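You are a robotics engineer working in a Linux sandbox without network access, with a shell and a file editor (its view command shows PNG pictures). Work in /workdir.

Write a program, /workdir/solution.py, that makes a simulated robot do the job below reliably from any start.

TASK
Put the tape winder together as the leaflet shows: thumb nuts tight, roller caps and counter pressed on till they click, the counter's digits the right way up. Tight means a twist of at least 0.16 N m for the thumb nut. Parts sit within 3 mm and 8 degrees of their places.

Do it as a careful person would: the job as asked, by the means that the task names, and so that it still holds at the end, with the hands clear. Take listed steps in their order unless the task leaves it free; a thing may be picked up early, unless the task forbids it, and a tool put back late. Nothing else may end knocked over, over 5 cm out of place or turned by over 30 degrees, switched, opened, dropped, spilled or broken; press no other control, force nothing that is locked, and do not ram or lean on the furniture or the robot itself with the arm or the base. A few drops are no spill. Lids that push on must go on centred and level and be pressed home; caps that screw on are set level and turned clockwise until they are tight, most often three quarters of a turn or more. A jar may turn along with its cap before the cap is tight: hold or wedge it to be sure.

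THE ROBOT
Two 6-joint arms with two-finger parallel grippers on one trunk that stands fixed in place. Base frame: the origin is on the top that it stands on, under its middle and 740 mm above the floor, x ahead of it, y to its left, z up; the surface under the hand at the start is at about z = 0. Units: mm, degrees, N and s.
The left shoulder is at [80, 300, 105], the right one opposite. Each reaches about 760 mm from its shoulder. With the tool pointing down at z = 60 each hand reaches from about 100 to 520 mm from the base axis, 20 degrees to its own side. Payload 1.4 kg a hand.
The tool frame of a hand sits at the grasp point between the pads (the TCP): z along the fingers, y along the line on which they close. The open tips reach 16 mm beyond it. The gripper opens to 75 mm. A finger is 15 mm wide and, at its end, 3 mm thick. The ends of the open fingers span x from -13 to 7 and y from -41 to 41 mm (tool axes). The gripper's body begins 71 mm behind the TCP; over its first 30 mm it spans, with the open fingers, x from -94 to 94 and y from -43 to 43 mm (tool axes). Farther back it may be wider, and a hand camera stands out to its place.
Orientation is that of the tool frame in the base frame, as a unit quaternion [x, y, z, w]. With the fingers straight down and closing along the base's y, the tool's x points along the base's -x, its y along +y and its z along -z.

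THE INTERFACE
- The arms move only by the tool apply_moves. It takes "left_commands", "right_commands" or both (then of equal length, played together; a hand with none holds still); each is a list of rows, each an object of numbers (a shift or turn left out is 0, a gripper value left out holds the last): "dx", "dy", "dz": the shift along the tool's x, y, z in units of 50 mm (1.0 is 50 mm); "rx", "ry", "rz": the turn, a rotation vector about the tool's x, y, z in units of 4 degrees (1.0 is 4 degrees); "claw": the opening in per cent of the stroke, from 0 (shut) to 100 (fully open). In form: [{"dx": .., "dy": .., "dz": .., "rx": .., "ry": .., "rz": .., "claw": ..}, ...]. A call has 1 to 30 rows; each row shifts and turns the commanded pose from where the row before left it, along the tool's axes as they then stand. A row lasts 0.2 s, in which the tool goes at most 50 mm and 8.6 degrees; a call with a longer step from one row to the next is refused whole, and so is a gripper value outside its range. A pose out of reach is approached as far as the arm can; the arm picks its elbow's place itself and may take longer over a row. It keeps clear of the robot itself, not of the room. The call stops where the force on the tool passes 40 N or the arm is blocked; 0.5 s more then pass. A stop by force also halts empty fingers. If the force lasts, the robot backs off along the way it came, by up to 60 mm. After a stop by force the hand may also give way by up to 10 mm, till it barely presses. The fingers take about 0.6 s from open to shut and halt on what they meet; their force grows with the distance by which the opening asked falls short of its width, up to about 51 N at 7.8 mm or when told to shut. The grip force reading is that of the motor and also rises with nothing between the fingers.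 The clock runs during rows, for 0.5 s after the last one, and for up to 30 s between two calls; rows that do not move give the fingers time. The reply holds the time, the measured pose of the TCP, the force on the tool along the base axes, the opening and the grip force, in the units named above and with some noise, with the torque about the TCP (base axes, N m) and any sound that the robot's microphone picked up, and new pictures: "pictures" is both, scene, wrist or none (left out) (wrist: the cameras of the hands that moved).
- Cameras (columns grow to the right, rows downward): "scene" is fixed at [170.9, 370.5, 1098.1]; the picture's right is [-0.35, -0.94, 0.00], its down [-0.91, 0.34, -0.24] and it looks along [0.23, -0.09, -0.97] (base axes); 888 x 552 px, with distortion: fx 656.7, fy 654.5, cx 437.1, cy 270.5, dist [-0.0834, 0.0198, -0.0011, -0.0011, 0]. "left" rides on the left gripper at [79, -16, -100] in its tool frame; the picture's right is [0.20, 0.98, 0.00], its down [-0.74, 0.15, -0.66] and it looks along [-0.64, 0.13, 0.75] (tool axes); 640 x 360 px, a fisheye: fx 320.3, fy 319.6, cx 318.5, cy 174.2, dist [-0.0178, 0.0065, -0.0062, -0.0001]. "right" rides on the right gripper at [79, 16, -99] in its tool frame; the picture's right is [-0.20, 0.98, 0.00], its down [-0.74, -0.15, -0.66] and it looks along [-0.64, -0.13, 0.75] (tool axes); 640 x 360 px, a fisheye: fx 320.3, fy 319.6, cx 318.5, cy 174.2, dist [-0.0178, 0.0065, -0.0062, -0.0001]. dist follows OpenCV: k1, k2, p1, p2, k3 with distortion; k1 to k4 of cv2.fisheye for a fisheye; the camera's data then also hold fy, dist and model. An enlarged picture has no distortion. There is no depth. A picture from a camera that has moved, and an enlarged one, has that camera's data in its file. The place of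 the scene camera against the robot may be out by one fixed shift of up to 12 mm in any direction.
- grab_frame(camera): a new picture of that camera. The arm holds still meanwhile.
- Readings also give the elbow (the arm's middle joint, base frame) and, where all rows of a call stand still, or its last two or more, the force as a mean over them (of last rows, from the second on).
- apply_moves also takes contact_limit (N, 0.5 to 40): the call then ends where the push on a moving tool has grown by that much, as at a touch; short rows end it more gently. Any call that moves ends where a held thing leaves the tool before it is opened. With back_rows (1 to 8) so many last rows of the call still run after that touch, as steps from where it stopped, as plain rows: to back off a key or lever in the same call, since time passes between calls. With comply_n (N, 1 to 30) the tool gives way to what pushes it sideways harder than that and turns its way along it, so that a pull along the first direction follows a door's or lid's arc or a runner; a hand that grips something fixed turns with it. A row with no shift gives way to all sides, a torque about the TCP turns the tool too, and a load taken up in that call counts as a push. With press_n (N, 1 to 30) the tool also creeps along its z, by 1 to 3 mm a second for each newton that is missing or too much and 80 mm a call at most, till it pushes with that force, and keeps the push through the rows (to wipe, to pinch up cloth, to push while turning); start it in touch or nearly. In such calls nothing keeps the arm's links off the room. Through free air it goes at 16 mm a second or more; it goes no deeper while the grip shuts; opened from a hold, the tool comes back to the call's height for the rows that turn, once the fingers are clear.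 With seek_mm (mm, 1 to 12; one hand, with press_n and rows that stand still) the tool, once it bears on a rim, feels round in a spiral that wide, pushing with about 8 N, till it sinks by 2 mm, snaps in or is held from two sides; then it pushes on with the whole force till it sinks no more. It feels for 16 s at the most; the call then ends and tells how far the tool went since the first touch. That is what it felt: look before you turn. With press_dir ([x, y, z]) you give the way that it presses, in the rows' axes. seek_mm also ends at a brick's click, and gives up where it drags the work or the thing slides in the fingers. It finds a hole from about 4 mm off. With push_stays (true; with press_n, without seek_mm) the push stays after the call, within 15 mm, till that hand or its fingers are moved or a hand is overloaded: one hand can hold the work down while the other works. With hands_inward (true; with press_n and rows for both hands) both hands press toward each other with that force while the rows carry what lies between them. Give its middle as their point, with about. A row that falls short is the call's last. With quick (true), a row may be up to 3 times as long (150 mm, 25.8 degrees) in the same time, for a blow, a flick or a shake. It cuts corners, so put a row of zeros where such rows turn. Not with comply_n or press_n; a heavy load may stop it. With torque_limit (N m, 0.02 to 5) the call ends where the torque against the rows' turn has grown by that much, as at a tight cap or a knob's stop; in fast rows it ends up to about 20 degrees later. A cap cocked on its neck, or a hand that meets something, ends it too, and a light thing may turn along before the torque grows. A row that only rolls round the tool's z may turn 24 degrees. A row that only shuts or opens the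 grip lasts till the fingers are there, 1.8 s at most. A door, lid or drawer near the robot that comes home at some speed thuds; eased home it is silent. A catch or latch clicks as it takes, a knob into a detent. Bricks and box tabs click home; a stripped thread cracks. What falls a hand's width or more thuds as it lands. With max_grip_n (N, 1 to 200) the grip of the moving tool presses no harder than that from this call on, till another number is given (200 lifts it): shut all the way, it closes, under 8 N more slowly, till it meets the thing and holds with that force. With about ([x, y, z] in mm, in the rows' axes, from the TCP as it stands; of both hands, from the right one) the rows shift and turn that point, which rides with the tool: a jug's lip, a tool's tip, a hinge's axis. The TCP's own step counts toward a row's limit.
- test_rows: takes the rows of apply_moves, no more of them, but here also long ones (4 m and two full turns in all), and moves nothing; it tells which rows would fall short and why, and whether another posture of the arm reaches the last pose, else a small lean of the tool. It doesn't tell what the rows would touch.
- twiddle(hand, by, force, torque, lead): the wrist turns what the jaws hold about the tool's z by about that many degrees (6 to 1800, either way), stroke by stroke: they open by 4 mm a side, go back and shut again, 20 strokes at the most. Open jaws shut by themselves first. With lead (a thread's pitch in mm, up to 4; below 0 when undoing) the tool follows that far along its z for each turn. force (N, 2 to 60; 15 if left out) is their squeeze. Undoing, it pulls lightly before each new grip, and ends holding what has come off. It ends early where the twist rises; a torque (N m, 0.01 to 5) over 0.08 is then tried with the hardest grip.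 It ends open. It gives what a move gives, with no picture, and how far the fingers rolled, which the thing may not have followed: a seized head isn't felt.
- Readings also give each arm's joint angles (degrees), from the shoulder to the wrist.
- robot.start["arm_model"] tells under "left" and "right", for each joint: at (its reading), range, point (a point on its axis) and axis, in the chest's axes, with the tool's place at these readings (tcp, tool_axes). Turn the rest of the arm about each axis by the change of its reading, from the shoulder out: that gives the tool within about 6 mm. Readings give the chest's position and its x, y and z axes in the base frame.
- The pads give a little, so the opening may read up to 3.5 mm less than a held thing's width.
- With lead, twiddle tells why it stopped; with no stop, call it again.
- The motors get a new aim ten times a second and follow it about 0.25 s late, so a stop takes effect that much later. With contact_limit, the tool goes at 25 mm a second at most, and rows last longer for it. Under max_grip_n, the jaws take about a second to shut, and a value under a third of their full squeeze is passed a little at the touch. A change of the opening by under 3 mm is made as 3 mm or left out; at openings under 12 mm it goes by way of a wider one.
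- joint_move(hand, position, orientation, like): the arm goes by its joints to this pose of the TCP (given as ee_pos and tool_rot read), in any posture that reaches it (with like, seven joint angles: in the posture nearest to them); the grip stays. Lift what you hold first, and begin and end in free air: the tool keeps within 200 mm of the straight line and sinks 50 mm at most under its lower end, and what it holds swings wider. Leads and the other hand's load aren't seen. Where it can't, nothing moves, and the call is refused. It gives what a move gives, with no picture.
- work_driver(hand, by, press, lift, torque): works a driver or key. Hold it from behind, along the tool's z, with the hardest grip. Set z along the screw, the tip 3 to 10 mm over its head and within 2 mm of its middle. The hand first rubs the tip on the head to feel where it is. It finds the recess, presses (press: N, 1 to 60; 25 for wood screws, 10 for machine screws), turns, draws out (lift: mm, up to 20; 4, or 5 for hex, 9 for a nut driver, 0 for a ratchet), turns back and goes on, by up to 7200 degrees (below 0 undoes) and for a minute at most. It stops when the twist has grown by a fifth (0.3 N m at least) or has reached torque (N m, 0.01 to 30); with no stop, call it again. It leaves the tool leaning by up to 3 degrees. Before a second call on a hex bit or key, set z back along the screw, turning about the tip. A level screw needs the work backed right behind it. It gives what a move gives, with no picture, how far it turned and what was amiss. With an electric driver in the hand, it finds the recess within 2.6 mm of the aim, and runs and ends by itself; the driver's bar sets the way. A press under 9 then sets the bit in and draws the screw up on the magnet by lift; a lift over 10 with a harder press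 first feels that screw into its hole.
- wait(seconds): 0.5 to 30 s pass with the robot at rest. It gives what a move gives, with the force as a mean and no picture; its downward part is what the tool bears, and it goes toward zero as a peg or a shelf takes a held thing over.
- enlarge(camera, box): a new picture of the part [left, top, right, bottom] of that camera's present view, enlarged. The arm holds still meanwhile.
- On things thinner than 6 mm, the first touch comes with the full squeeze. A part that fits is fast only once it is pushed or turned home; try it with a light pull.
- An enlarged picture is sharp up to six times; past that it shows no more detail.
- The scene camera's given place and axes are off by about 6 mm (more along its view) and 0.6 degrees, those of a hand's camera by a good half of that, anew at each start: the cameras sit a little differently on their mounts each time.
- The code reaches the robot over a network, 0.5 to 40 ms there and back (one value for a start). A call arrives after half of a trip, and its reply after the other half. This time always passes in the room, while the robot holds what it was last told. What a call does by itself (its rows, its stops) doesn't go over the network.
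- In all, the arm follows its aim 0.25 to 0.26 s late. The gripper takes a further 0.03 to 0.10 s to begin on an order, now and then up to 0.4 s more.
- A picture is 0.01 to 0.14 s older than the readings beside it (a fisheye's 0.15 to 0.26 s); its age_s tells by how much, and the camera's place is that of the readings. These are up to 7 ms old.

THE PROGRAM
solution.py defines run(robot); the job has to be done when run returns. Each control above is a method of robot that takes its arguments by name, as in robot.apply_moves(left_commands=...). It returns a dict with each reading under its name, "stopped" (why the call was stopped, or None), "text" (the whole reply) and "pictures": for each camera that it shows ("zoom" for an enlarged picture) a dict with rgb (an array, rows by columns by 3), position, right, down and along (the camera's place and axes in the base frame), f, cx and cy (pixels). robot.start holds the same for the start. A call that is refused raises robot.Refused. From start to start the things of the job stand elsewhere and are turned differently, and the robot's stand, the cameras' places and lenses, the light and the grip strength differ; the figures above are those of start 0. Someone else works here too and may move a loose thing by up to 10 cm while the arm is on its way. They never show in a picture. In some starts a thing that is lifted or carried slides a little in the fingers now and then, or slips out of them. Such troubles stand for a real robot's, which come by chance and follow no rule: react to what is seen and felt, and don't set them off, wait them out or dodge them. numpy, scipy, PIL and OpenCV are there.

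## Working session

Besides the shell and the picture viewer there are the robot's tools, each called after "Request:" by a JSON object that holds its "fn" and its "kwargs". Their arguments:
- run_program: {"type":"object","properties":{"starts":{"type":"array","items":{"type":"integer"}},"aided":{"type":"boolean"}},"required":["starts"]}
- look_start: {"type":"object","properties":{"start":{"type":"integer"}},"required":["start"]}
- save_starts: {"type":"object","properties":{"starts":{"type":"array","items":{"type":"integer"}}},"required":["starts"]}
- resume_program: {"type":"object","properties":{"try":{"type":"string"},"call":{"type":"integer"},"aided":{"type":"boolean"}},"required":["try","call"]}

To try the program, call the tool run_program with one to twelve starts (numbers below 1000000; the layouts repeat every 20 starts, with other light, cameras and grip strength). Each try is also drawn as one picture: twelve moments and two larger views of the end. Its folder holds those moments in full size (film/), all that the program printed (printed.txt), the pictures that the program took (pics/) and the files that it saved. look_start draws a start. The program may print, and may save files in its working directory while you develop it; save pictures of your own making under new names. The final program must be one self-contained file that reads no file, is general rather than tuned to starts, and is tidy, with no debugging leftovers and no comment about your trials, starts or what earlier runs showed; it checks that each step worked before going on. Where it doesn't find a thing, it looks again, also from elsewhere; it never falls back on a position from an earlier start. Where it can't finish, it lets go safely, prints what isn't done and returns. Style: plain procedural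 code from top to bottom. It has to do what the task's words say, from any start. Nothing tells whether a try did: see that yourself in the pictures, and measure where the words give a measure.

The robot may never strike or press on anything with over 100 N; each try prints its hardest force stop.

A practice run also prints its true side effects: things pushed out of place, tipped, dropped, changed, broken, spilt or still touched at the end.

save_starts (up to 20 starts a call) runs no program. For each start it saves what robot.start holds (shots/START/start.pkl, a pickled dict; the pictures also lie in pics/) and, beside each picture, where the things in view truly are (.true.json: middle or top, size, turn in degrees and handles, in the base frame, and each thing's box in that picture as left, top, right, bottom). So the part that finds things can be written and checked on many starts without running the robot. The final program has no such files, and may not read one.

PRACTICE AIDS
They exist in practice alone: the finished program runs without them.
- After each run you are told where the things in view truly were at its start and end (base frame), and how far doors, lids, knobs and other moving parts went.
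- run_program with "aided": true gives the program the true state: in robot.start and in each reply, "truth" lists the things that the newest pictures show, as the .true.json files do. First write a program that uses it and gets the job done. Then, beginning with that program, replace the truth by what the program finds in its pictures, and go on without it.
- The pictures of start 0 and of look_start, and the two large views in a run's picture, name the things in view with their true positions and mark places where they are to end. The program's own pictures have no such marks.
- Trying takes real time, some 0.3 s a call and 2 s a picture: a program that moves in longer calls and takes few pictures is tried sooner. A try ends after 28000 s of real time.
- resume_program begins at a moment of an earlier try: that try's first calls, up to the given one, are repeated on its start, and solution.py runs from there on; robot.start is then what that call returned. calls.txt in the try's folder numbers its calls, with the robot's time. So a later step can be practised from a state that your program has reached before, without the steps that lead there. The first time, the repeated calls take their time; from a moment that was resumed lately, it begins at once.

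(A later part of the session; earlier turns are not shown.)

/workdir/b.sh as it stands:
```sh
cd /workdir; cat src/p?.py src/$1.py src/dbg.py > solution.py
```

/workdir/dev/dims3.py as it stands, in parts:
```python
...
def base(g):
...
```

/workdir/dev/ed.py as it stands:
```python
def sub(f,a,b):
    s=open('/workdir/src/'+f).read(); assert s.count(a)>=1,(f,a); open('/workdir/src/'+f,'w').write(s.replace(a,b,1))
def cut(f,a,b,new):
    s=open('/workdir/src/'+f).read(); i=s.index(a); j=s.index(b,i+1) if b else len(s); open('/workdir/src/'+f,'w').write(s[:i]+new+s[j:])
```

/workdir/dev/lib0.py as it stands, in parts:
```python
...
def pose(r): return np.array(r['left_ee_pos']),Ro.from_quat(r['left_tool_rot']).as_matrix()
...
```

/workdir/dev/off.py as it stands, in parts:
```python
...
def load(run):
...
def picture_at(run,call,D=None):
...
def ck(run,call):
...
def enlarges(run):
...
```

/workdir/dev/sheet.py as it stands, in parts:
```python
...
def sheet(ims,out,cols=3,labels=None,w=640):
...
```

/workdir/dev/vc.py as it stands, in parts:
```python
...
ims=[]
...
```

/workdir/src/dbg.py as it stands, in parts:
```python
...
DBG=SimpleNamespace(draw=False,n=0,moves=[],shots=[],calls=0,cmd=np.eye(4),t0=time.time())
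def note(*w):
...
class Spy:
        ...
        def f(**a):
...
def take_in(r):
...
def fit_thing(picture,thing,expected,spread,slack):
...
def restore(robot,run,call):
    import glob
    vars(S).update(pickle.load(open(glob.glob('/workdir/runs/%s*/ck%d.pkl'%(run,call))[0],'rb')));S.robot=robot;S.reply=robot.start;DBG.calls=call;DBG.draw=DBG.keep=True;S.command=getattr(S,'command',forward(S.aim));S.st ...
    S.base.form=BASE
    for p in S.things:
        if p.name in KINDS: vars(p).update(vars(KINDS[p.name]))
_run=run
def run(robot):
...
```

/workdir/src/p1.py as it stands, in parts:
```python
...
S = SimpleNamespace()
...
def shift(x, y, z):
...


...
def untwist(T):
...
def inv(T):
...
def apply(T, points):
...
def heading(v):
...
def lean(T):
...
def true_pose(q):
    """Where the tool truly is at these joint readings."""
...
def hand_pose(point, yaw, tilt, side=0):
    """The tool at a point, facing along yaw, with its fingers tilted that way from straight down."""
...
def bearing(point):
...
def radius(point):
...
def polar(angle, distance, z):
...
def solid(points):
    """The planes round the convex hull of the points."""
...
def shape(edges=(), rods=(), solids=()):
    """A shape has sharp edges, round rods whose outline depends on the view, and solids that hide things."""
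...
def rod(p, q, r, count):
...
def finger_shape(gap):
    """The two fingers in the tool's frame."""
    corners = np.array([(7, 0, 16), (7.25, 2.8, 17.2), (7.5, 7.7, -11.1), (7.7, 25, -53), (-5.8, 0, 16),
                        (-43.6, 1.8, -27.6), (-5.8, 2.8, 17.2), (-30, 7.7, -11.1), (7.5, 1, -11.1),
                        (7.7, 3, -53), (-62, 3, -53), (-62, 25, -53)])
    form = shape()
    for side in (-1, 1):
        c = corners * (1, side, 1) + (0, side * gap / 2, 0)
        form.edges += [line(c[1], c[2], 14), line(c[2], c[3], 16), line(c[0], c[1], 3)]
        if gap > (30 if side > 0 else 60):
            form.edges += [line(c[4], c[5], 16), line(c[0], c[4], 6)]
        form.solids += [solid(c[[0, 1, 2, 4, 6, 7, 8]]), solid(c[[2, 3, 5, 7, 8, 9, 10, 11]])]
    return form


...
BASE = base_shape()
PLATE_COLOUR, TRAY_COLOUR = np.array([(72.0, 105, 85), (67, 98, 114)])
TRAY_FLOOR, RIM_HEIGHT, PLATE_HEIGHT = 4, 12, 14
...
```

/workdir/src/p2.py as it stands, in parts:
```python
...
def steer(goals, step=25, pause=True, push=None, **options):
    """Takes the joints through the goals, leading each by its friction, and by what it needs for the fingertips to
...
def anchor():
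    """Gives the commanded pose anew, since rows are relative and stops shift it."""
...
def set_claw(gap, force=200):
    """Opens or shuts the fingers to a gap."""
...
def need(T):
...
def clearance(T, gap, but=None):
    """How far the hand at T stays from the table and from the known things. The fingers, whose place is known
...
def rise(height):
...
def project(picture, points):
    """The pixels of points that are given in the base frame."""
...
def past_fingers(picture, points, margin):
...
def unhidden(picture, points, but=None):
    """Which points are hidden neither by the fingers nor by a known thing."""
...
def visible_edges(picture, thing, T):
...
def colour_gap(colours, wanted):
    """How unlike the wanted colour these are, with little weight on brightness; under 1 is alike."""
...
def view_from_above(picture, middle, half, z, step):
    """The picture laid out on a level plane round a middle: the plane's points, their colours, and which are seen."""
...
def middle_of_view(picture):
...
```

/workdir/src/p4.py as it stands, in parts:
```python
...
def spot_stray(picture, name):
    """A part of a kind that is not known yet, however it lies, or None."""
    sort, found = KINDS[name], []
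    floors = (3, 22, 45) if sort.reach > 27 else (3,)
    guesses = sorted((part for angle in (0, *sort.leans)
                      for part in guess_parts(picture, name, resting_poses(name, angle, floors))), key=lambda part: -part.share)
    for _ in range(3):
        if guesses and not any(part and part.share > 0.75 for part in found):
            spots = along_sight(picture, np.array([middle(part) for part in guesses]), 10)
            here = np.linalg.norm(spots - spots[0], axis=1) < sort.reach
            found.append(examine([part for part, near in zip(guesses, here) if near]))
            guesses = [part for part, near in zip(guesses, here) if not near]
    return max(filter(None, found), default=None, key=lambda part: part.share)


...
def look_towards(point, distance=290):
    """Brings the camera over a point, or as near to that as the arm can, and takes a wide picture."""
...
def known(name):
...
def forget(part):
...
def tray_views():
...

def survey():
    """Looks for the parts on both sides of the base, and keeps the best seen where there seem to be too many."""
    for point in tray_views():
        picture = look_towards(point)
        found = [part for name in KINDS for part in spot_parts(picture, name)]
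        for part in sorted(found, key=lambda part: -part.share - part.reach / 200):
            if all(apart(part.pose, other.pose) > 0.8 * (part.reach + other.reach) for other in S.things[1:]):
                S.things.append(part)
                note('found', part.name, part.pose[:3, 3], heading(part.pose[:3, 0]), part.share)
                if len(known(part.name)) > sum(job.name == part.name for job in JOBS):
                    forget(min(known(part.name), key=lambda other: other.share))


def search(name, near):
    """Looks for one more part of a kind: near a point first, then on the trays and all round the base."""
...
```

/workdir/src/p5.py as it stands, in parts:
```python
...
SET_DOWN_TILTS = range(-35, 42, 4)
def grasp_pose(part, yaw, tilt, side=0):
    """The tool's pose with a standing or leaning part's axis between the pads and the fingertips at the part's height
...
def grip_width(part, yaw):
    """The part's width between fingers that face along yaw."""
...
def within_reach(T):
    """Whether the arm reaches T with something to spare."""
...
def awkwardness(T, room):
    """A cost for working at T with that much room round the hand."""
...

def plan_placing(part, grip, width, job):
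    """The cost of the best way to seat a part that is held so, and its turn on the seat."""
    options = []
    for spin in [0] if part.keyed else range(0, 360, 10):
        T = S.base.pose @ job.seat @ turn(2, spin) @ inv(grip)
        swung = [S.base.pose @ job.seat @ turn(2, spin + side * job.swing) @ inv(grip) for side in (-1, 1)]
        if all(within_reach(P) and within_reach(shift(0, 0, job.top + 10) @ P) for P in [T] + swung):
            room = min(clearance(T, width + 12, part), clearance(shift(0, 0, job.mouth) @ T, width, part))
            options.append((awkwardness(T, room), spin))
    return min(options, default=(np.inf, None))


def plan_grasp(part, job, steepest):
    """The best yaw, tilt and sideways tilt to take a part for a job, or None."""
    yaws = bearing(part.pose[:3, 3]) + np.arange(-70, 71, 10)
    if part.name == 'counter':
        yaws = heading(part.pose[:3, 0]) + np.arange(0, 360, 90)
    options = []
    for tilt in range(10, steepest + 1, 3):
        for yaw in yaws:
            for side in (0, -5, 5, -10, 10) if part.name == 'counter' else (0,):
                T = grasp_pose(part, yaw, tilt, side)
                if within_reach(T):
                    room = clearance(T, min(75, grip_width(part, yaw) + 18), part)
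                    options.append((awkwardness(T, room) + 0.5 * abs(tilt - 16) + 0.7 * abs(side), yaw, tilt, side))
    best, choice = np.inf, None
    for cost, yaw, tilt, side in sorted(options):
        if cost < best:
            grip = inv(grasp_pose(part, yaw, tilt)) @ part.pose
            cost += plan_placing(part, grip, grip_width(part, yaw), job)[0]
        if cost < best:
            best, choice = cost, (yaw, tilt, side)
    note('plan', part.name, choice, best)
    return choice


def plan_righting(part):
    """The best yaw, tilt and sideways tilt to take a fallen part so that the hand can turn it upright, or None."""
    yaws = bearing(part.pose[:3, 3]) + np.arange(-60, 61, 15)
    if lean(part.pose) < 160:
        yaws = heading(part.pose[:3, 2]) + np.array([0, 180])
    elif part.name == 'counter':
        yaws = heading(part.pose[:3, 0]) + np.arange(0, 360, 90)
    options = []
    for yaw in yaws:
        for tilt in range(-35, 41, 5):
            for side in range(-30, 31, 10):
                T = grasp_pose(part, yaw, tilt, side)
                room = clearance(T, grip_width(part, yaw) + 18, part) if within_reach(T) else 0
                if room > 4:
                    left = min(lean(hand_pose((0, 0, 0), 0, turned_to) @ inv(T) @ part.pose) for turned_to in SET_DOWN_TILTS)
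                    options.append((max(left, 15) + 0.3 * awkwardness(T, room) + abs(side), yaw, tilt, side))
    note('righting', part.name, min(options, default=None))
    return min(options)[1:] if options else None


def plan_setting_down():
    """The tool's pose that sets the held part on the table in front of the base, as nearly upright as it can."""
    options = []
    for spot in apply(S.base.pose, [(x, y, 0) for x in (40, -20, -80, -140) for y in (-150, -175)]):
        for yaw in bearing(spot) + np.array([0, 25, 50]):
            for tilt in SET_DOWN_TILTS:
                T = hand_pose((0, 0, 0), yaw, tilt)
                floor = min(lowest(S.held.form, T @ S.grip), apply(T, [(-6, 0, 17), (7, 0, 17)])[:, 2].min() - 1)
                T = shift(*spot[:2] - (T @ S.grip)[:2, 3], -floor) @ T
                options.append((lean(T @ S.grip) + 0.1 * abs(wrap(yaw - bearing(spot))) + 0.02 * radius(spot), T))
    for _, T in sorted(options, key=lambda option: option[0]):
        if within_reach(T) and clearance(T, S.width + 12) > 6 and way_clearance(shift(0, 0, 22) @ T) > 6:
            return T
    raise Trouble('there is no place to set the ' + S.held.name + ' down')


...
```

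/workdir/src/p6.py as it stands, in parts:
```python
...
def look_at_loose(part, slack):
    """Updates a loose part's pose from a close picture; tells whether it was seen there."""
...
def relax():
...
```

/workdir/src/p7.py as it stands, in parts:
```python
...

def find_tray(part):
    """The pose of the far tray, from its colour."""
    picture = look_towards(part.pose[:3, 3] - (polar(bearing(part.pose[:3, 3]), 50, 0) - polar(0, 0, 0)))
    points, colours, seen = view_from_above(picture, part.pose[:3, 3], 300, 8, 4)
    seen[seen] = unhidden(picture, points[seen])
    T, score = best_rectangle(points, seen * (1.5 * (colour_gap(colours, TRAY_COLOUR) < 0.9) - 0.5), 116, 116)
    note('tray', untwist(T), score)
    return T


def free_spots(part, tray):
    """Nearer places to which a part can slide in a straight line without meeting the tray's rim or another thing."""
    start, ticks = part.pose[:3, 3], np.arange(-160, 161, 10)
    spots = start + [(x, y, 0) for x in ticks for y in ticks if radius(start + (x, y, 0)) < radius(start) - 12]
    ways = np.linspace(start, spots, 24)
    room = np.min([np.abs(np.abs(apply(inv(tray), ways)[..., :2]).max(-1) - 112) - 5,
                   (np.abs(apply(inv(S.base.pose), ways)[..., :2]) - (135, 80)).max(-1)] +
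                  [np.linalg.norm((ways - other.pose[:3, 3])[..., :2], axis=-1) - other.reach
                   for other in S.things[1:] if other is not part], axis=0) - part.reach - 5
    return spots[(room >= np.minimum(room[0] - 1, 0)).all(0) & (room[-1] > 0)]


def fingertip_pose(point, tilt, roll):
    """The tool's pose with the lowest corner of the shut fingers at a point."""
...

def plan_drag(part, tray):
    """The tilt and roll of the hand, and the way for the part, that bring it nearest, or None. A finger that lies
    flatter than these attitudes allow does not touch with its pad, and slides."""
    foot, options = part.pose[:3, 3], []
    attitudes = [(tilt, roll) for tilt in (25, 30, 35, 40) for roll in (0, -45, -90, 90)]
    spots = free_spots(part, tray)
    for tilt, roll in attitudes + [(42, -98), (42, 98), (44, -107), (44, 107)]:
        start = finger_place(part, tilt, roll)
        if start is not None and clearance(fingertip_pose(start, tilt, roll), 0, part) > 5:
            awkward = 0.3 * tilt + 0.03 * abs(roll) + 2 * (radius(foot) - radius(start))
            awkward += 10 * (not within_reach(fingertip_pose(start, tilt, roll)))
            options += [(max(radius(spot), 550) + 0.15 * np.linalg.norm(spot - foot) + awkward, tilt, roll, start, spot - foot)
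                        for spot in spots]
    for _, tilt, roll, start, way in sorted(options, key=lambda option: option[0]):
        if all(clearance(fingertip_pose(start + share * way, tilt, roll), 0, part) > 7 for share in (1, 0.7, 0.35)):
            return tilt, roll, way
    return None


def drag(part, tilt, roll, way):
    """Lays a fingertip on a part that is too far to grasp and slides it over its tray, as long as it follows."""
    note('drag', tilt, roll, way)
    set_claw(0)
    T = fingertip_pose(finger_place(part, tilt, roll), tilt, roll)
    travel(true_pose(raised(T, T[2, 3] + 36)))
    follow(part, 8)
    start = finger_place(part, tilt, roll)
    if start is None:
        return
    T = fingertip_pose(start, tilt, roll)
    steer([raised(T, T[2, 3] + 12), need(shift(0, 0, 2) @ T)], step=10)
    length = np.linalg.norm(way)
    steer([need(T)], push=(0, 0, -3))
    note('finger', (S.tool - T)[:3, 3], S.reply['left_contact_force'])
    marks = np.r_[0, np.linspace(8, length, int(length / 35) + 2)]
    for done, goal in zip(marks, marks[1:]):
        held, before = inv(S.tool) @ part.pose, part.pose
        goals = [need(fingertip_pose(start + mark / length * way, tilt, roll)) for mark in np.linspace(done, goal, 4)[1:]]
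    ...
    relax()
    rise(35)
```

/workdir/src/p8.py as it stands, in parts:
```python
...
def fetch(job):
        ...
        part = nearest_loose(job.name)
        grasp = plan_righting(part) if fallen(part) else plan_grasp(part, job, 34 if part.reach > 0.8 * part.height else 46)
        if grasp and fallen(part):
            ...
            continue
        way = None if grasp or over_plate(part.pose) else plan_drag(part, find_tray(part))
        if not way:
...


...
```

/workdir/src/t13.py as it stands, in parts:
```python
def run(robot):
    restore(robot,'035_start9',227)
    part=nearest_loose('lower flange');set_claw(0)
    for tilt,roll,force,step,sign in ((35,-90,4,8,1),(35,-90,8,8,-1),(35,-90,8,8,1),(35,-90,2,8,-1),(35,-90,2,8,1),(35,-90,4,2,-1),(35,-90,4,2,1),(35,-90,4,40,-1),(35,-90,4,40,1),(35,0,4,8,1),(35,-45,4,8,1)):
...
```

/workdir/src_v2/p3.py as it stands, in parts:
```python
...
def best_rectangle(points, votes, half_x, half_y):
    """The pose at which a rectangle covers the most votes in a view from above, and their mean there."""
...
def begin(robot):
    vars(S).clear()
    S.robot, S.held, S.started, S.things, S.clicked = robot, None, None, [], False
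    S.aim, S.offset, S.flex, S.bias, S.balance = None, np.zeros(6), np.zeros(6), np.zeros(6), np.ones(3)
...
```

Request:
{"fn": "resume_program", "kwargs": {"try": "035_start9", "call": 227}}

```text
start 9: the program crashed; ended at 393 s after 0 calls; force stops 0; side effects: none; picture: runs/036_start9/film.png
truly, at the start (base frame, mm): winder base middle [447.0, 295.0, 34.0], turned -138.0 degrees; lower flange middle [778.0, 445.0, 14.0], turned -135.0 degrees; lower flange middle [693.0, 361.0, 14.0], turned -135.0 degrees; full roll middle [701.0, 539.0, 14.0], turned -135.0 degrees; upper flange middle [375.0, 42.0, 12.0], turned -135.0 degrees; empty core middle [647.0, 484.0, 14.0], turned -135.0 degrees; crank flange middle [290.0, -42.0, 12.0], turned -135.0 degrees; guide roller middle [331.0, 120.0, 16.0], turned -135.0 degrees; guide roller middle [293.0, 82.0, 16.0], turned -135.0 degrees; guide roller middle [255.0, 44.0, 16.0], turned -135.0 degrees; thumb nut middle [170.0, 47.0, 13.0], turned 135.0 degrees; thumb nut middle [214.0, 3.0, 13.0], turned 135.0 degrees; roller cap middle [287.0, 164.0, 11.0], turned 135.0 degrees; roller cap middle [249.0, 126.0, 11.0], turned 135.0 degrees; roller cap middle [211.0, 88.0, 11.0], turned 135.0 degrees; counter middle [595.0, 433.0, 23.0], turned -135.0 degrees
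truly, at the end (base frame, mm): winder base middle [447.0, 295.0, 34.0], turned -138.0 degrees; lower flange middle [707.0, 421.0, 14.0], turned -136.0 degrees; lower flange middle [524.0, 337.0, 28.0], turned -143.0 degrees; full roll middle [679.0, 527.0, 14.0], turned -137.0 degrees; upper flange middle [375.0, 42.0, 12.0], turned -135.0 degrees; empty core middle [620.0, 475.0, 14.0], turned -138.0 degrees; crank flange middle [290.0, -42.0, 12.0], turned -135.0 degrees; guide roller middle [331.0, 120.0, 16.0], turned -135.0 degrees; guide roller middle [293.0, 82.0, 16.0], turned -135.0 degrees; guide roller middle [255.0, 44.0, 16.0], turned -135.0 degrees; thumb nut middle [170.0, 47.0, 13.0], turned 135.0 degrees; thumb nut middle [214.0, 3.0, 13.0], turned 135.0 degrees; roller cap middle [287.0, 164.0, 11.0], turned 135.0 degrees; roller cap middle [249.0, 126.0, 11.0], turned 135.0 degrees; counter middle [467.0, 272.0, 33.0], turned -138.0 degrees; reel tray middle [667.0, 434.0, 6.0], turned -137.0 degrees
))
         ~~~~^^^^^^^^^^^^
  File "solution.py", line 1771, in run
    restore(robot,'035_start9',227)
    ~~~~~~~^^^^^^^^^^^^^^^^^^^^^^^^
  File "solution.py", line 1830, in restore
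    vars(S).update(pickle.load(open(glob.glob('/workdir/runs/%s*/ck%d.pkl'%(run,call))[0],'rb')));S.robot=robot;S.reply=robot.start;DBG.calls=call;DBG.draw=DBG.keep=True;S.command=getattr(S,'command',forward(S.aim));S.started=getattr(S,'started',None);S.clicked=getattr(S,'clicked',False)
                                    ~~~~~~~~~~~~~~~~~~~~~~~~~~~~~~~~~~~~~~~~~~~~~~~~~~^^^
IndexError: list index out of range

Traceback (most recent call last):
  File "solution.py", line 1838, in run
    note('real s',time.time()-DBG.t0,'sim t',S.reply['t'])
                                             ^^^^^^^
AttributeError: 'types.SimpleNamespace' object has no attribute 'reply'
```

```bash
cd /workdir && for f in runs/03[045]*/log.txt; do echo -n "${f:5:11}: "; grep -m1 'plan counter' $f | sed 's/np.float64//' | sed -E 's/([0-9]\.[0-9])[0-9]+/\1/g' | tr '\n' ' '; grep -m1 '\] gap' $f | tr '\n' ' '; grep -m1 -A1 'heard: snap' $f | tail -1 | cut -c1-90; done; cat > /tmp/e.py <<'E'
exec(open('/workdir/dev/ed.py').read())
sub('dbg.py',"""    vars(S).update(pickle.load(open(glob.glob('/workdir/runs/%s*/ck%d.pkl'%(run,call))[0],'rb')));""","""    d=glob.glob('/workdir/runs/%s*'%run)[0];c=max(k for k in (int(f.split('/ck')[1][:-4]) for f in glob.glob(d+'/ck*.pkl')) if k<=call)
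    vars(S).update(pickle.load(open(d+'/ck%d.pkl'%c,'rb')));""")
sub('dbg.py',"""    S.base.form=BASE
""","""    S.base.form=BASE
    if c!=call:
        S.aim=[m for m in pickle.load(open(d+'/log.pkl','rb'))['moves'] if m['call']<=call][-1]['aim'];take_in(robot.start);anchor()
""")
sub('t13.py',"set_claw(0)","set_claw(0);part.pose[:3,3]=(713,424,1);known('empty core')[0].pose[:2,3]=(624,480);known('full roll')[0].pose[:2,3]=(684,531)")
E
python3 /tmp/e.py; sh b.sh t13
```

```text
030_start10: [56] plan counter ((-43.7), 16, 0) 14.1 [63] gap 39.3 40 32.0 [78] press 21 [0.2, 1.0, 21.0] [ 3.79 -5.31 -6.29 -1.42 -0.6  -0.13]
030_start12: [56] plan counter ((44.8), 19, -10) 22.9 [67] gap 32.4 32 35.5 [86] press 26 [3.7, -0.2, 26.8] [ 4.94 -5.08 -7.34 -1.05 -1.22  0.18]
030_start13: [57] plan counter ((45.3), 16, -5) 14.7 [64] gap 32.7 32 35.3 [82] press 16 [1.2, -1.7, 16.1] [ 1.81 -3.31 -2.83 -0.89 -0.18 -0.13]
030_start9/: [56] plan counter ((-44.4), 22, 10) 26.4 [64] gap 41.4 40 32.0 [102] press 16 [1.3, 3.0, 16.8] [ 1.97 -3.45 -1.62 -0.51 -0.88  0.44]
034_start10: [59] plan counter ((-43.8), 16, 0) 13.8 [68] gap 39.3 40 32.2 [89] press 21 [0.4, -0.5, 21.3] [ 3.36 -5.74 -6.33 -1.31 -0.52  0.03]
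034_start12: [56] plan counter ((-44.9), 22, 10) 25.5 [66] gap 41.9 40 35.7 [86] press 30 [1.2, 0.8, 31.2] [ 5.68 -6.9  -8.91 -1.05 -2.14  0.45]
034_start14: [56] plan counter ((-44.2), 16, 10) 21.5 [64] gap 41.4 40 33.7 [79] press 16 [2.4, 0.5, 17.4] [ 2.89 -3.18 -3.45 -0.43 -1.05  0.02]
034_start15: [56] plan counter ((-44.6), 25, 10) 26.6 [89] gap 31.2 32 32.6 034_start16: [56] plan counter ((45.1), 19, -10) 20.7 [67] gap 33.6 32 35.1 [114] press 26 [2.8, 0.0, 26.2] [ 3.58 -5.97 -9.5  -1.7  -1.16  0.  ]
034_start9/: [56] plan counter ((-44.4), 22, 10) 26.2 [64] gap 41.8 40 32.5 [106] press 21 [-0.5, 0.3, 21.9] [-0.85 -2.58 -1.29 -0.61 -0.04  0.17]
035_start10: [56] plan counter ((-43.9), 16, 0) 13.8 [63] gap 39.3 40 32.6 [80] press 16 [3.2, 0.0, 16.3] [ 2.02 -4.15 -3.94 -0.94 -0.26  0.01]
035_start12: [56] plan counter ((-44.9), 19, 10) 24.1 [67] gap 41.9 40 35.1 [83] press 21 [3.1, 3.0, 21.0] [ 3.92 -5.11 -4.61 -0.38 -2.16  0.46]
035_start15: [56] plan counter ((-44.6), 25, 10) 26.6 [64] gap 41.3 40 32.2 [84] press 21 [1.3, 0.7, 24.3] [ 3.38 -6.67 -4.16 -0.86 -1.08  0.46]
035_start9/: [56] plan counter ((-44.4), 22, 10) 26.2 [65] gap 41.8 40 32.0 [107] press 16 [0.9, 0.5, 16.7] [ 0.17 -1.62 -0.64 -0.51 -0.08  0.16]
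```

Request:
{"fn": "resume_program", "kwargs": {"try": "035_start9", "call": 227}}

```text
start 9: the program ran to its end; ended at 509 s after 97 calls; force stops 0; side effects: none; picture: runs/037_start9/film.png
truly, at the start (base frame, mm): winder base middle [447.0, 295.0, 34.0], turned -138.0 degrees; lower flange middle [778.0, 445.0, 14.0], turned -135.0 degrees; lower flange middle [693.0, 361.0, 14.0], turned -135.0 degrees; full roll middle [701.0, 539.0, 14.0], turned -135.0 degrees; upper flange middle [375.0, 42.0, 12.0], turned -135.0 degrees; empty core middle [647.0, 484.0, 14.0], turned -135.0 degrees; crank flange middle [290.0, -42.0, 12.0], turned -135.0 degrees; guide roller middle [331.0, 120.0, 16.0], turned -135.0 degrees; guide roller middle [293.0, 82.0, 16.0], turned -135.0 degrees; guide roller middle [255.0, 44.0, 16.0], turned -135.0 degrees; thumb nut middle [170.0, 47.0, 13.0], turned 135.0 degrees; thumb nut middle [214.0, 3.0, 13.0], turned 135.0 degrees; roller cap middle [287.0, 164.0, 11.0], turned 135.0 degrees; roller cap middle [249.0, 126.0, 11.0], turned 135.0 degrees; roller cap middle [211.0, 88.0, 11.0], turned 135.0 degrees; counter middle [595.0, 433.0, 23.0], turned -135.0 degrees
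truly, at the end (base frame, mm): winder base middle [447.0, 295.0, 34.0], turned -138.0 degrees; lower flange middle [710.0, 420.0, 14.0], turned -135.0 degrees; lower flange middle [524.0, 337.0, 28.0], turned -143.0 degrees; full roll middle [679.0, 527.0, 14.0], turned -137.0 degrees; upper flange middle [375.0, 42.0, 12.0], turned -135.0 degrees; empty core middle [620.0, 475.0, 14.0], turned -138.0 degrees; crank flange middle [290.0, -42.0, 12.0], turned -135.0 degrees; guide roller middle [331.0, 120.0, 16.0], turned -135.0 degrees; guide roller middle [293.0, 82.0, 16.0], turned -135.0 degrees; guide roller middle [255.0, 44.0, 16.0], turned -135.0 degrees; thumb nut middle [170.0, 47.0, 13.0], turned 135.0 degrees; thumb nut middle [214.0, 3.0, 13.0], turned 135.0 degrees; roller cap middle [287.0, 164.0, 11.0], turned 135.0 degrees; roller cap middle [249.0, 126.0, 11.0], turned 135.0 degrees; counter middle [467.0, 272.0, 33.0], turned -138.0 degrees; reel tray middle [667.0, 434.0, 6.0], turned -137.0 degrees
Traceback (most recent call last):
  File "solution.py", line 1839, in run
    try: _run(Spy(robot))
         ~~~~^^^^^^^^^^^^
  File "solution.py", line 1779, in run
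    steer([raised(T,T[2,3]+12),need(shift(0,0,2)@T)],step=10)
                               ~~~~^^^^^^^^^^^^^^^^
  File "solution.py", line 455, in need
    raise Trouble('a place is out of reach')
<run_path>.Trouble: a place is out of reach
```

```bash
cd /workdir && grep 'RES\|Error\|Trouble' runs/037*/log.txt
```

```text
[237] RES 35 -90 4 8 1 finger 11.99 part 6.51 [5.7, 1.2, 3.3]
[247] RES 35 -90 8 8 -1 finger 18.93 part 2.19 [-8.5, -2.0, 6.8]
[257] RES 35 -90 8 8 1 finger 13.78 part 13.47 [3.0, 0.5, 6.7]
[267] RES 35 -90 2 8 -1 finger 16.74 part 6.29 [-4.4, -0.6, 1.8]
[277] RES 35 -90 2 8 1 finger 13.28 part 2.85 [4.0, 0.4, 2.5]
[288] RES 35 -90 4 2 -1 finger 16.45 part 8.68 [-6.3, -0.8, 2.7]
[299] RES 35 -90 4 2 1 finger 12.08 part 3.19 [5.4, 0.5, 3.9]
[309] RES 35 -90 4 40 -1 finger 17.08 part 16.58 [-4.3, -1.2, 2.8]
[319] RES 35 -90 4 40 1 finger 11.55 part 10.58 [7.2, 1.6, 3.9]
    raise Trouble('a place is out of reach')
<run_path>.Trouble: a place is out of reach
```

```bash
cd /workdir && cat > /tmp/e.py <<'E'
exec(open('/workdir/dev/ed.py').read())
cut('p7.py',"    length = np.linalg.norm(way)\n","    relax()\n    rise(35)","""    length, force = np.linalg.norm(way), 0 if part.name == 'empty core' else 5
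    steer([need(T)], push=(0, 0, -force))
    note('finger', (S.tool - T)[:3, 3], S.reply['left_contact_force'])
    for mark in np.linspace(12, length, int(length / 22) + 2):
        held, before = inv(S.tool) @ part.pose, part.pose
        goal = need(fingertip_pose(start + mark / length * way, tilt, roll))
        steer([goal], step=45, pause=False, push=force * (0.37 * way / length - (0, 0, 1)))
        note('finger', (S.tool - true_pose(goal))[:3, 3], S.reply['left_contact_force'])
        part.pose = shift(*(S.tool @ held - before)[:2, 3], 0) @ before
        if not look_at_loose(part, 8):
            part.pose = before
            break
        if np.linalg.norm(apply(inv(part.pose) @ S.tool, (0, 0, 17))[:2]) > part.reach - 3 or lean(part.pose) > 8:
            break
""")
sub('p7.py','''slides it over its tray, as long as it follows."""''','''slides it nearer, as long as it follows. The strokes
    are brisk, since the pad creeps on a slow one. The light core is only hooked, as a push would cock it."""''')
sub('p8.py',"plan_grasp(part, job, 34 if part.reach > 0.8 * part.height else 46)","plan_grasp(part, job, 34 if part.reach > 27 else 46)")
E
python3 /tmp/e.py; sed 's/np.float64//g' runs/035_start9/log.txt | awk '{n=substr($1,2)+0} n>=430 && n<=530' | grep 'stray\|plan\|TROU\|loose\|====' | sed -E 's/([0-9]\.[0-9]{2})[0-9]+/\1/g; s/ +/ /g' | awk '!/stray/ || $(NF-2)>0.45' | cut -c1-120; python3 dev/vc.py 035_start9 "range(444,473)" 5 260
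```

```text
[434] ===== thumb nut None
[434] plan thumb nut ((-64.96), 19, 0) 1.74
[438] loose thumb nut [176.46 48.98 3.96] moved [-0.63 -0.37 0.47] lean 0.12 0.68 0.25
[440] loose thumb nut [176.15 49.23 3.64] moved [-0.31 0.25 -0.32] lean 0.19 0.74 0.26
[445] TROUBLE stopped in row 5 (left hand): the held thing left the tool; the commanded pose is now the measured one
[453] stray? thumb nut [215.85 44.42 17.2 ] lean 22.0 25.29 0.57 157 0.28
[453] stray? thumb nut [216.96 43.15 16.77] lean 45.0 38.95 0.46 160 0.28
[453] stray? thumb nut [216.35 43.6 17.75] lean 45.0 36.79 0.49 160 0.27
[453] stray? thumb nut [217.01 42.89 12.17] lean 0.0 0.59 0.62 162 0.27
[453] stray? thumb nut [215.61 44.57 18.06] lean 22.0 26.41 0.5 159 0.27
[455] plan thumb nut ((-78.60), 19, 0) 5.41
[459] loose thumb nut [214.58 44.37 2.44] moved [-2.38 1.56 -0.73] lean 0.0 0.04 1.4
[464] stray? thumb nut [174.58 39.01 15.22] lean 22.0 24.24 0.46 159 0.25
[464] stray? thumb nut [174.93 38.92 17.78] lean 45.0 37.76 0.46 158 0.25
[464] stray? thumb nut [174.81 38.03 15.03] lean 45.0 32.42 0.5 159 0.26
[464] stray? thumb nut [174. 39.82 17.72] lean 22.0 26.27 0.47 159 0.25
[464] stray? thumb nut [175.15 38.1 11.98] lean 0.0 0.48 0.62 162 0.25
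[466] TROUBLE the thumb nut was not where it had been
[468] plan thumb nut ((-66.27), 19, 0) 1.6
[472] loose thumb nut [174.4 37.48 4.69] moved [-0.72 -0.55 1.71] lean 0.1 0.66 0.25
[474] loose thumb nut [175.55 37.73 4.75] moved [1.15 0.26 0.05] lean 0.15 0.74 0.25
[504] ===== thumb nut None
[504] plan thumb nut ((-61.24), 16, 0) 0.36
[508] loose thumb nut [221.06 5.66 3.81] moved [-0.62 0.33 0.84] lean 0.1 0.7 0.25
[510] loose thumb nut [220.5 5.57 4.12] moved [-0.56 -0.09 0.31] lean 0.13 0.75 0.26
```

View /workdir/pics/s.png

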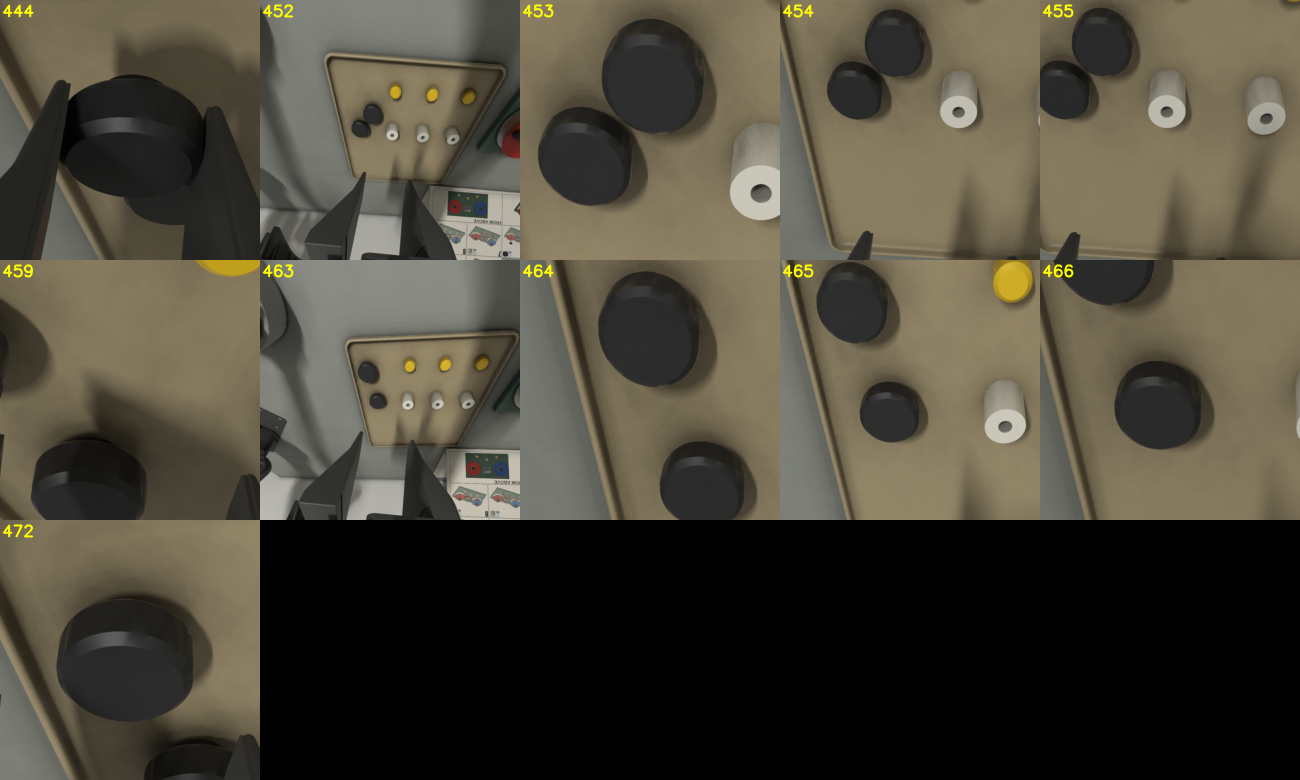

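```bash
cd /workdir && cat > dev/s7.py <<'E'
import sys;sys.path.insert(0,'/workdir/dev')
exec(open('/workdir/dev/off.py').read())
ims=[]
for run,c,k in (('034_start15',56,102),('035_start9',434,452),('034_start10',117,120)):
    ck(run,c)
    p=picture_at(run,k);print(S.gap)
    v,u=np.mgrid[0:640:2,0:640:2]
    rays=np.stack([(u-p.cx)/p.fx,(v-p.cy)/p.fy,np.ones(u.shape)],-1).reshape(-1,3)*400
    m=past_fingers(p,apply(inv(p.view),rays),1.5).reshape(u.shape)
    im=p.image.astype(np.uint8)[::2,::2].copy();im[~m[:im.shape[0],:im.shape[1]],0]+=90
    ims.append(im)
sheet(ims,'/workdir/pics/s.png',3,None,400)
E
python3 dev/s7.py
```

```text
44.2
42.4
35.6
```

View /workdir/pics/s.png

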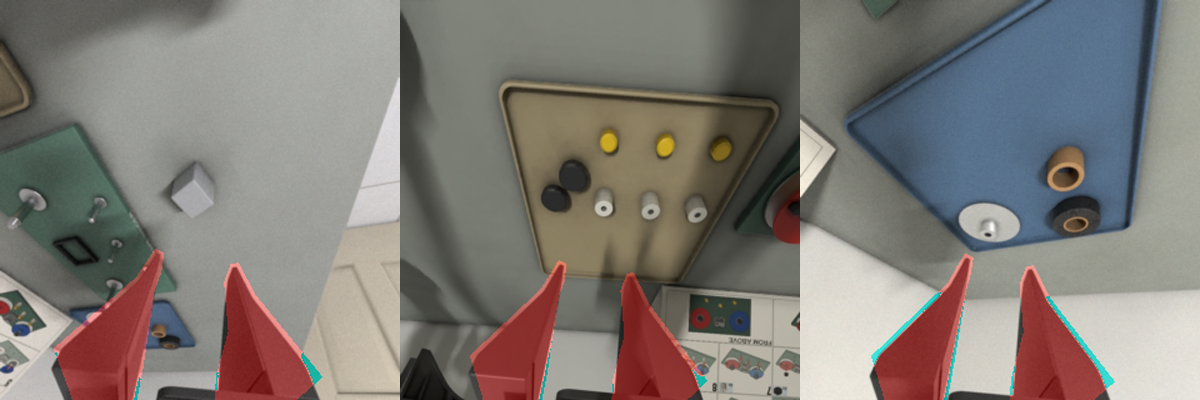

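```bash
cd /workdir && cat > /tmp/e.py <<'E'
exec(open('/workdir/dev/ed.py').read())
sub('p1.py',"(7.7, 3, -53), (-62, 3, -53), (-62, 25, -53)])","(7.7, 3, -53), (-62, 3, -53), (-62, 25, -53), (-30, 1, -11.1)])")
sub('p1.py',"[solid(c[[0, 1, 2, 4, 6, 7, 8]]), solid(c[[2, 3, 5, 7, 8, 9, 10, 11]])]","[solid(c[[0, 1, 2, 4, 6, 7, 8, 12]]), solid(c[[2, 3, 5, 7, 8, 9, 10, 11, 12]])]")
sub('p1.py',"PLATE_COLOUR, TRAY_COLOUR = np.array([(72.0, 105, 85), (67, 98, 114)])","PLATE_COLOUR, TRAY_COLOURS = np.array([72.0, 105, 85]), np.array([(67.0, 98, 114), (142, 130, 92)])")
cut('p7.py','def find_tray(part):','def free_spots','')
sub('p7.py',"def free_spots(part, tray):","def free_spots(part):")
sub('p7.py',"meeting the tray's rim","meeting a tray's rim")
sub('p7.py',"""    room = np.min([np.abs(np.abs(apply(inv(tray), ways)[..., :2]).max(-1) - 112) - 5,
                   (np.abs(""","""    room = np.min([off_rims(ways), (np.abs(""")
sub('p7.py',"def plan_drag(part, tray):","def plan_drag(part):")
sub('p7.py',"    spots = free_spots(part, tray)\n","    spots = free_spots(part)\n")
sub('p7.py',"    foot, options = part.pose[:3, 3], []\n","    foot, options = part.pose[:3, 3], []\n    find_tray(look_towards(polar(bearing(foot), radius(foot) - 50, 0)), 0)\n")
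sub('p8.py',"plan_drag(part, find_tray(part))","plan_drag(part)")
sub('p4.py',"def survey():",'''def find_tray(picture, side):
    """Updates the pose of the left or right tray from its colour."""
    points, colours, seen = view_from_above(picture, middle_of_view(picture), 300, 8, 4)
    seen[seen] = unhidden(picture, points[seen])
    votes = seen * (1.5 * (colour_gap(colours, TRAY_COLOURS[side]) < 0.8) - 0.5)
    S.trays[side], score = best_rectangle(points, votes, 116, 116)
    note('tray', untwist(S.trays[side]), score)


def off_rims(points):
    """How far points lie beside the trays' rims."""
    return np.min([np.abs(np.abs(apply(inv(T), points)[..., :2]).max(-1) - 112) - 5 for T in S.trays.values()], axis=0)


def survey():''')
sub('p4.py',"""    for point in tray_views():
        picture = look_towards(point)
""","""    for number, point in enumerate(tray_views()):
        picture = look_towards(point)
""")
sub('p4.py',"""                    forget(min(known(part.name), key=lambda other: other.share))
""","""                    forget(min(known(part.name), key=lambda other: other.share))
        if number < 2:
            find_tray(picture, number)
""")
sub('p3.py',"S.robot, S.held, S.started, S.things, S.clicked = robot, None, None, [], False","S.robot, S.held, S.started, S.things, S.trays, S.clicked = robot, None, None, [], {}, False") if 'S.robot, S.held' in open('/workdir/src/p3.py').read() else None
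sub('p4.py',"floors = (3, 22, 45) if sort.reach > 27 else (3,)","floors = (3, 22, 45) if sort.reach > 27 else (7,) if name == 'counter' else (7, 40)")
sub('p5.py',"""def plan_placing(""",'''def grasp_cost(part, T, yaw):
    """A cost for taking a part with the tool at T, which grows where a fingertip comes down near a tray's rim."""
    gap = min(75, grip_width(part, yaw) + 18)
    tips = apply(T, [(x, side * (gap / 2 + 2), 17) for x in (-6, 7) for side in (-1, 1)])
    near_rim = max(0, 8 - off_rims(tips).min()) * (tips[:, 2].min() < RIM_HEIGHT + 4)
    return awkwardness(T, clearance(T, gap, part)) + 3 * near_rim if within_reach(T) else np.inf


def off_upright(part, T):
    """How far a part at T is from standing; a ring may stand on either end."""
    return min(lean(T), 180 - lean(T)) if part.name in ('full roll', 'empty core', 'guide roller') else lean(T)


def plan_placing(''')
sub('p5.py',"""                T = grasp_pose(part, yaw, tilt, side)
                if within_reach(T):
                    room = clearance(T, min(75, grip_width(part, yaw) + 18), part)
                    options.append((awkwardness(T, room) + 0.5 * abs(tilt - 16) + 0.7 * abs(side), yaw, tilt, side))
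""","""                cost = grasp_cost(part, grasp_pose(part, yaw, tilt, side), yaw)
                options.append((cost + 0.5 * abs(tilt - 16) + 0.7 * abs(side), yaw, tilt, side))
""")
sub('p5.py',"""                room = clearance(T, grip_width(part, yaw) + 18, part) if within_reach(T) else 0
                if room > 4:
                    left = min(lean(hand_pose((0, 0, 0), 0, turned_to) @ inv(T) @ part.pose) for turned_to in SET_DOWN_TILTS)
                    options.append((max(left, 15) + 0.3 * awkwardness(T, room) + abs(side), yaw, tilt, side))
""","""                cost = grasp_cost(part, T, yaw)
                if cost < np.inf:
                    left = min(off_upright(part, hand_pose((0, 0, 0), 0, turned_to) @ inv(T) @ part.pose)
                               for turned_to in SET_DOWN_TILTS)
                    options.append((max(left, 15) + 0.3 * cost + abs(side), yaw, tilt, side))
""")
sub('p5.py',"options.append((lean(T @ S.grip) + 0.1 *","options.append((off_upright(S.held, T @ S.grip) + 0.1 *")
E
python3 /tmp/e.py; grep -n "S.trays" src/p?.py | cut -c1-90; cat > dev/s5.py <<'E'
import sys;sys.path.insert(0,'/workdir/dev')
exec(open('/workdir/dev/off.py').read())
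DBG.draw=False
ims=[]
for run in ('034_start9','034_start10','034_start12','034_start14','034_start16','030_start13'):
    d=glob.glob('/workdir/runs/'+run)[0]
    c=min(int(os.path.basename(f)[2:-4]) for f in glob.glob(d+'/ck*.pkl'));ck(run,c);S.trays={}
    for side in (0,1):
        picture=picture_at(run,[k for k in enlarges(run) if k<=c][-4:][side])
        find_tray(picture,side);tray=S.trays[side]
        points, colours, seen = view_from_above(picture, middle_of_view(picture), 300, 8, 4)
        seen[seen] = unhidden(picture, points[seen])
        g=colour_gap(colours, TRAY_COLOURS[side]);ins=seen&(np.abs(apply(inv(tray),points)[...,:2]).max(-1)<100)
        print('     ',np.median(colours[ins],axis=0)*S.balance,round(np.median(g[ins]),2),round(np.percentile(g[seen&~ins],20),2))
        im=(colours*seen[...,None]).astype(np.uint8);im[seen&(g<.8),0]=220
        im=cv2.resize(im,None,fx=3,fy=3)
        P=(apply(tray,[(-116,-116,0),(116,-116,0),(116,116,0),(-116,116,0)])-points[0,0])[:,:2]*.75+1
        cv2.polylines(im,[P.astype(np.int32)],True,(0,255,255));ims+=[im]
sheet(ims,'/workdir/pics/s.png',6,None,230)
E
python3 dev/s5.py | paste - - | tr -s ' '
```

```text
src/p3.py:140:    S.robot, S.held, S.started, S.things, S.trays, S.clicked = robot, None, 
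src/p4.py:170:    S.trays[side], score = best_rectangle(points, votes, 116, 116)
src/p4.py:171:    note('tray', untwist(S.trays[side]), score)
src/p4.py:176:    return np.min([np.abs(np.abs(apply(inv(T), points)[..., :2]).max(-1) - 1
tray [686.42 453.77 0. 0. 0. 48. ] 0.41	 [ 62.8 90.93 105.34] 0.35 1.1
tray [291.41 43.3 0. 0. 0. 45. ] 0.57	 [148.15 147.9 108.16] 0.36 0.89
tray [636.46 425.21 0. 0. 0. 48. ] 0.56	 [ 67.13 98.91 114.15] 0.09 1.05
tray [241.61 7.15 0. 0. 0. 45. ] 0.58	 [153.65 161.33 118. ] 0.47 0.92
tray [684.78 445.06 0. 0. 0. 48. ] 0.41	 [ 64.87 92.88 106.97] 0.36 1.12
tray [280.64 35.24 0. 0. 0. 45. ] 0.52	 [134.09 136.34 101.48] 0.34 0.88
tray [666.2 452.86 0. 0. 0. 45. ] 0.45	 [ 63.05 90.48 104.34] 0.31 1.12
tray [267.12 35.98 0. 0. 0. 45. ] 0.58	 [150.59 150.75 110.04] 0.35 0.87
tray [673.29 453.26 0. 0. 0. 48. ] 0.47	 [57.39 83.49 96.42] 0.24 1.1
tray [266.53 37.12 0. 0. 0. 48. ] 0.53	 [134.02 136.03 98.78] 0.32 0.89
tray [641.89 478.27 0. 0. 0. 45. ] 0.45	 [ 61.14 87.8 101.81] 0.27 1.11
tray [228.34 76.19 0. 0. 0. 42. ] 0.6	 [157.56 158.92 116.36] 0.41 0.86
```

View /workdir/pics/s.png

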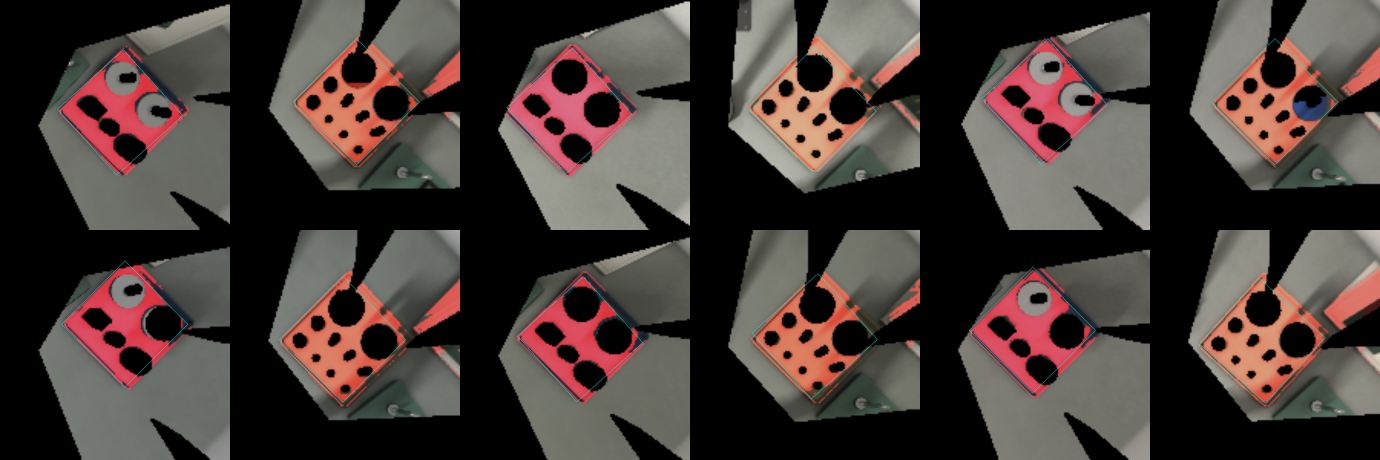

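```bash
cd /workdir && python3 - <<'E'
import json,glob
for f in glob.glob('shots/9/pics/*scene.true.json')+glob.glob('shots/9/*scene.true.json'):
    for t in (lambda j:j if isinstance(j,list) else j.get('things',j))(json.load(open(f))):
        if 'tray' in t['name']: print(t)
E
cat > /tmp/e.py <<'E'
exec(open('/workdir/dev/ed.py').read())
sub('p1.py',"(142, 130, 92)","(146, 148, 108)")
sub('p4.py',"TRAY_COLOURS[side]) < 0.8)","TRAY_COLOURS[side]) < (0.9, 0.6)[side])")
E
python3 /tmp/e.py; cat > dev/s8.py <<'E'
import sys;sys.path.insert(0,'/workdir/dev')
exec(open('/workdir/dev/off.py').read())
DBG.draw=False
ims=[];_n=note
def note(*w): pass
for run in ('034_start9','034_start10','034_start14','030_start13'):
    d=glob.glob('/workdir/runs/'+run)[0]
    c=min(int(os.path.basename(f)[2:-4]) for f in glob.glob(d+'/ck*.pkl'));ck(run,c);S.trays={}
    for side in (0,1):
        picture=picture_at(run,[k for k in enlarges(run) if k<=c][-4:][side])
        find_tray(picture,side);T0=S.trays[side];out=[]
        for half,r in ((111,3),(112,3),(113,3),(112,4),(111,4)):
            c4=[(i*half,j*half,12-r) for i,j in ((-1,-1),(1,-1),(1,1),(-1,1))]
            tray=SimpleNamespace(name='tray',form=shape([],[rod(c4[i-1],c4[i],r,24)[2:-2] for i in range(4)]))
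            T,s=fit_thing(picture,tray,T0,(8,8,2,.2,.2,3),8);out.append((T,s))
        print(T0[:2,3],round(heading(T0[:3,0])),*[(T[:3,3].round(),round(heading(T[:3,0])),round(s,2)) for T,s in out[:4]])
        im=picture.image.astype(np.uint8).copy()
        for w in project(picture,apply(T,visible_edges(picture,tray,T)[:,:3])): cv2.circle(im,tuple(w.astype(int).tolist()),1,(255,0,255),-1)
        ims.append(im)
sheet(ims[:2],'/workdir/pics/s.png',2,None,640)
E
python3 dev/s8.py | sed 's/array//g;s/np.float64//g' | tr -s ' '
```

```text
[690.42 453.77] 48 (([688., 453., 1.]), 46, (0.6)) (([689., 454., 0.]), 46, (0.56)) (([691., 455., -1.]), 46, (0.55)) (([690., 455., -1.]), 47, (0.47))
[283.41 47.3 ] 48 (([283., 47., 0.]), 48, (0.32)) (([284., 48., -1.]), 47, (0.29)) (([286., 50., 0.]), 46, (0.43)) (([285., 48., -0.]), 48, (0.22))
[636.46 421.21] 48 (([632., 423., 1.]), 46, (0.34)) (([633., 422., 0.]), 46, (0.44)) (([634., 422., -1.]), 46, (0.43)) (([634., 422., -0.]), 46, (0.45))
[245.61 -0.85] 45 (([232., -2., -1.]), 44, (0.48)) (([233., -2., -1.]), 44, (0.47)) (([233., -3., -0.]), 44, (0.49)) (([233., -1., -1.]), 44, (0.42))
[670.2 452.86] 48 (([668., 455., 1.]), 47, (0.35)) (([669., 453., 1.]), 49, (0.28)) (([668., 454., 1.]), 48, (0.33)) (([669., 456., 1.]), 48, (0.31))
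[267.12 31.98] 45 (([263., 40., -0.]), 46, (0.48)) (([262., 42., -1.]), 46, (0.63)) (([264., 42., -0.]), 46, (0.58)) (([262., 42., -1.]), 46, (0.44))
[641.89 478.27] 45 (([640., 485., 5.]), 45, (0.69)) (([642., 486., 3.]), 45, (0.67)) (([641., 484., 1.]), 45, (0.51)) (([642., 478., -2.]), 45, (0.41))
[228.34 72.19] 42 (([226., 74., 0.]), 42, (0.31)) (([222., 80., -1.]), 42, (0.55)) (([223., 80., -0.]), 42, (0.58)) (([226., 74., -0.]), 42, (0.37))
```

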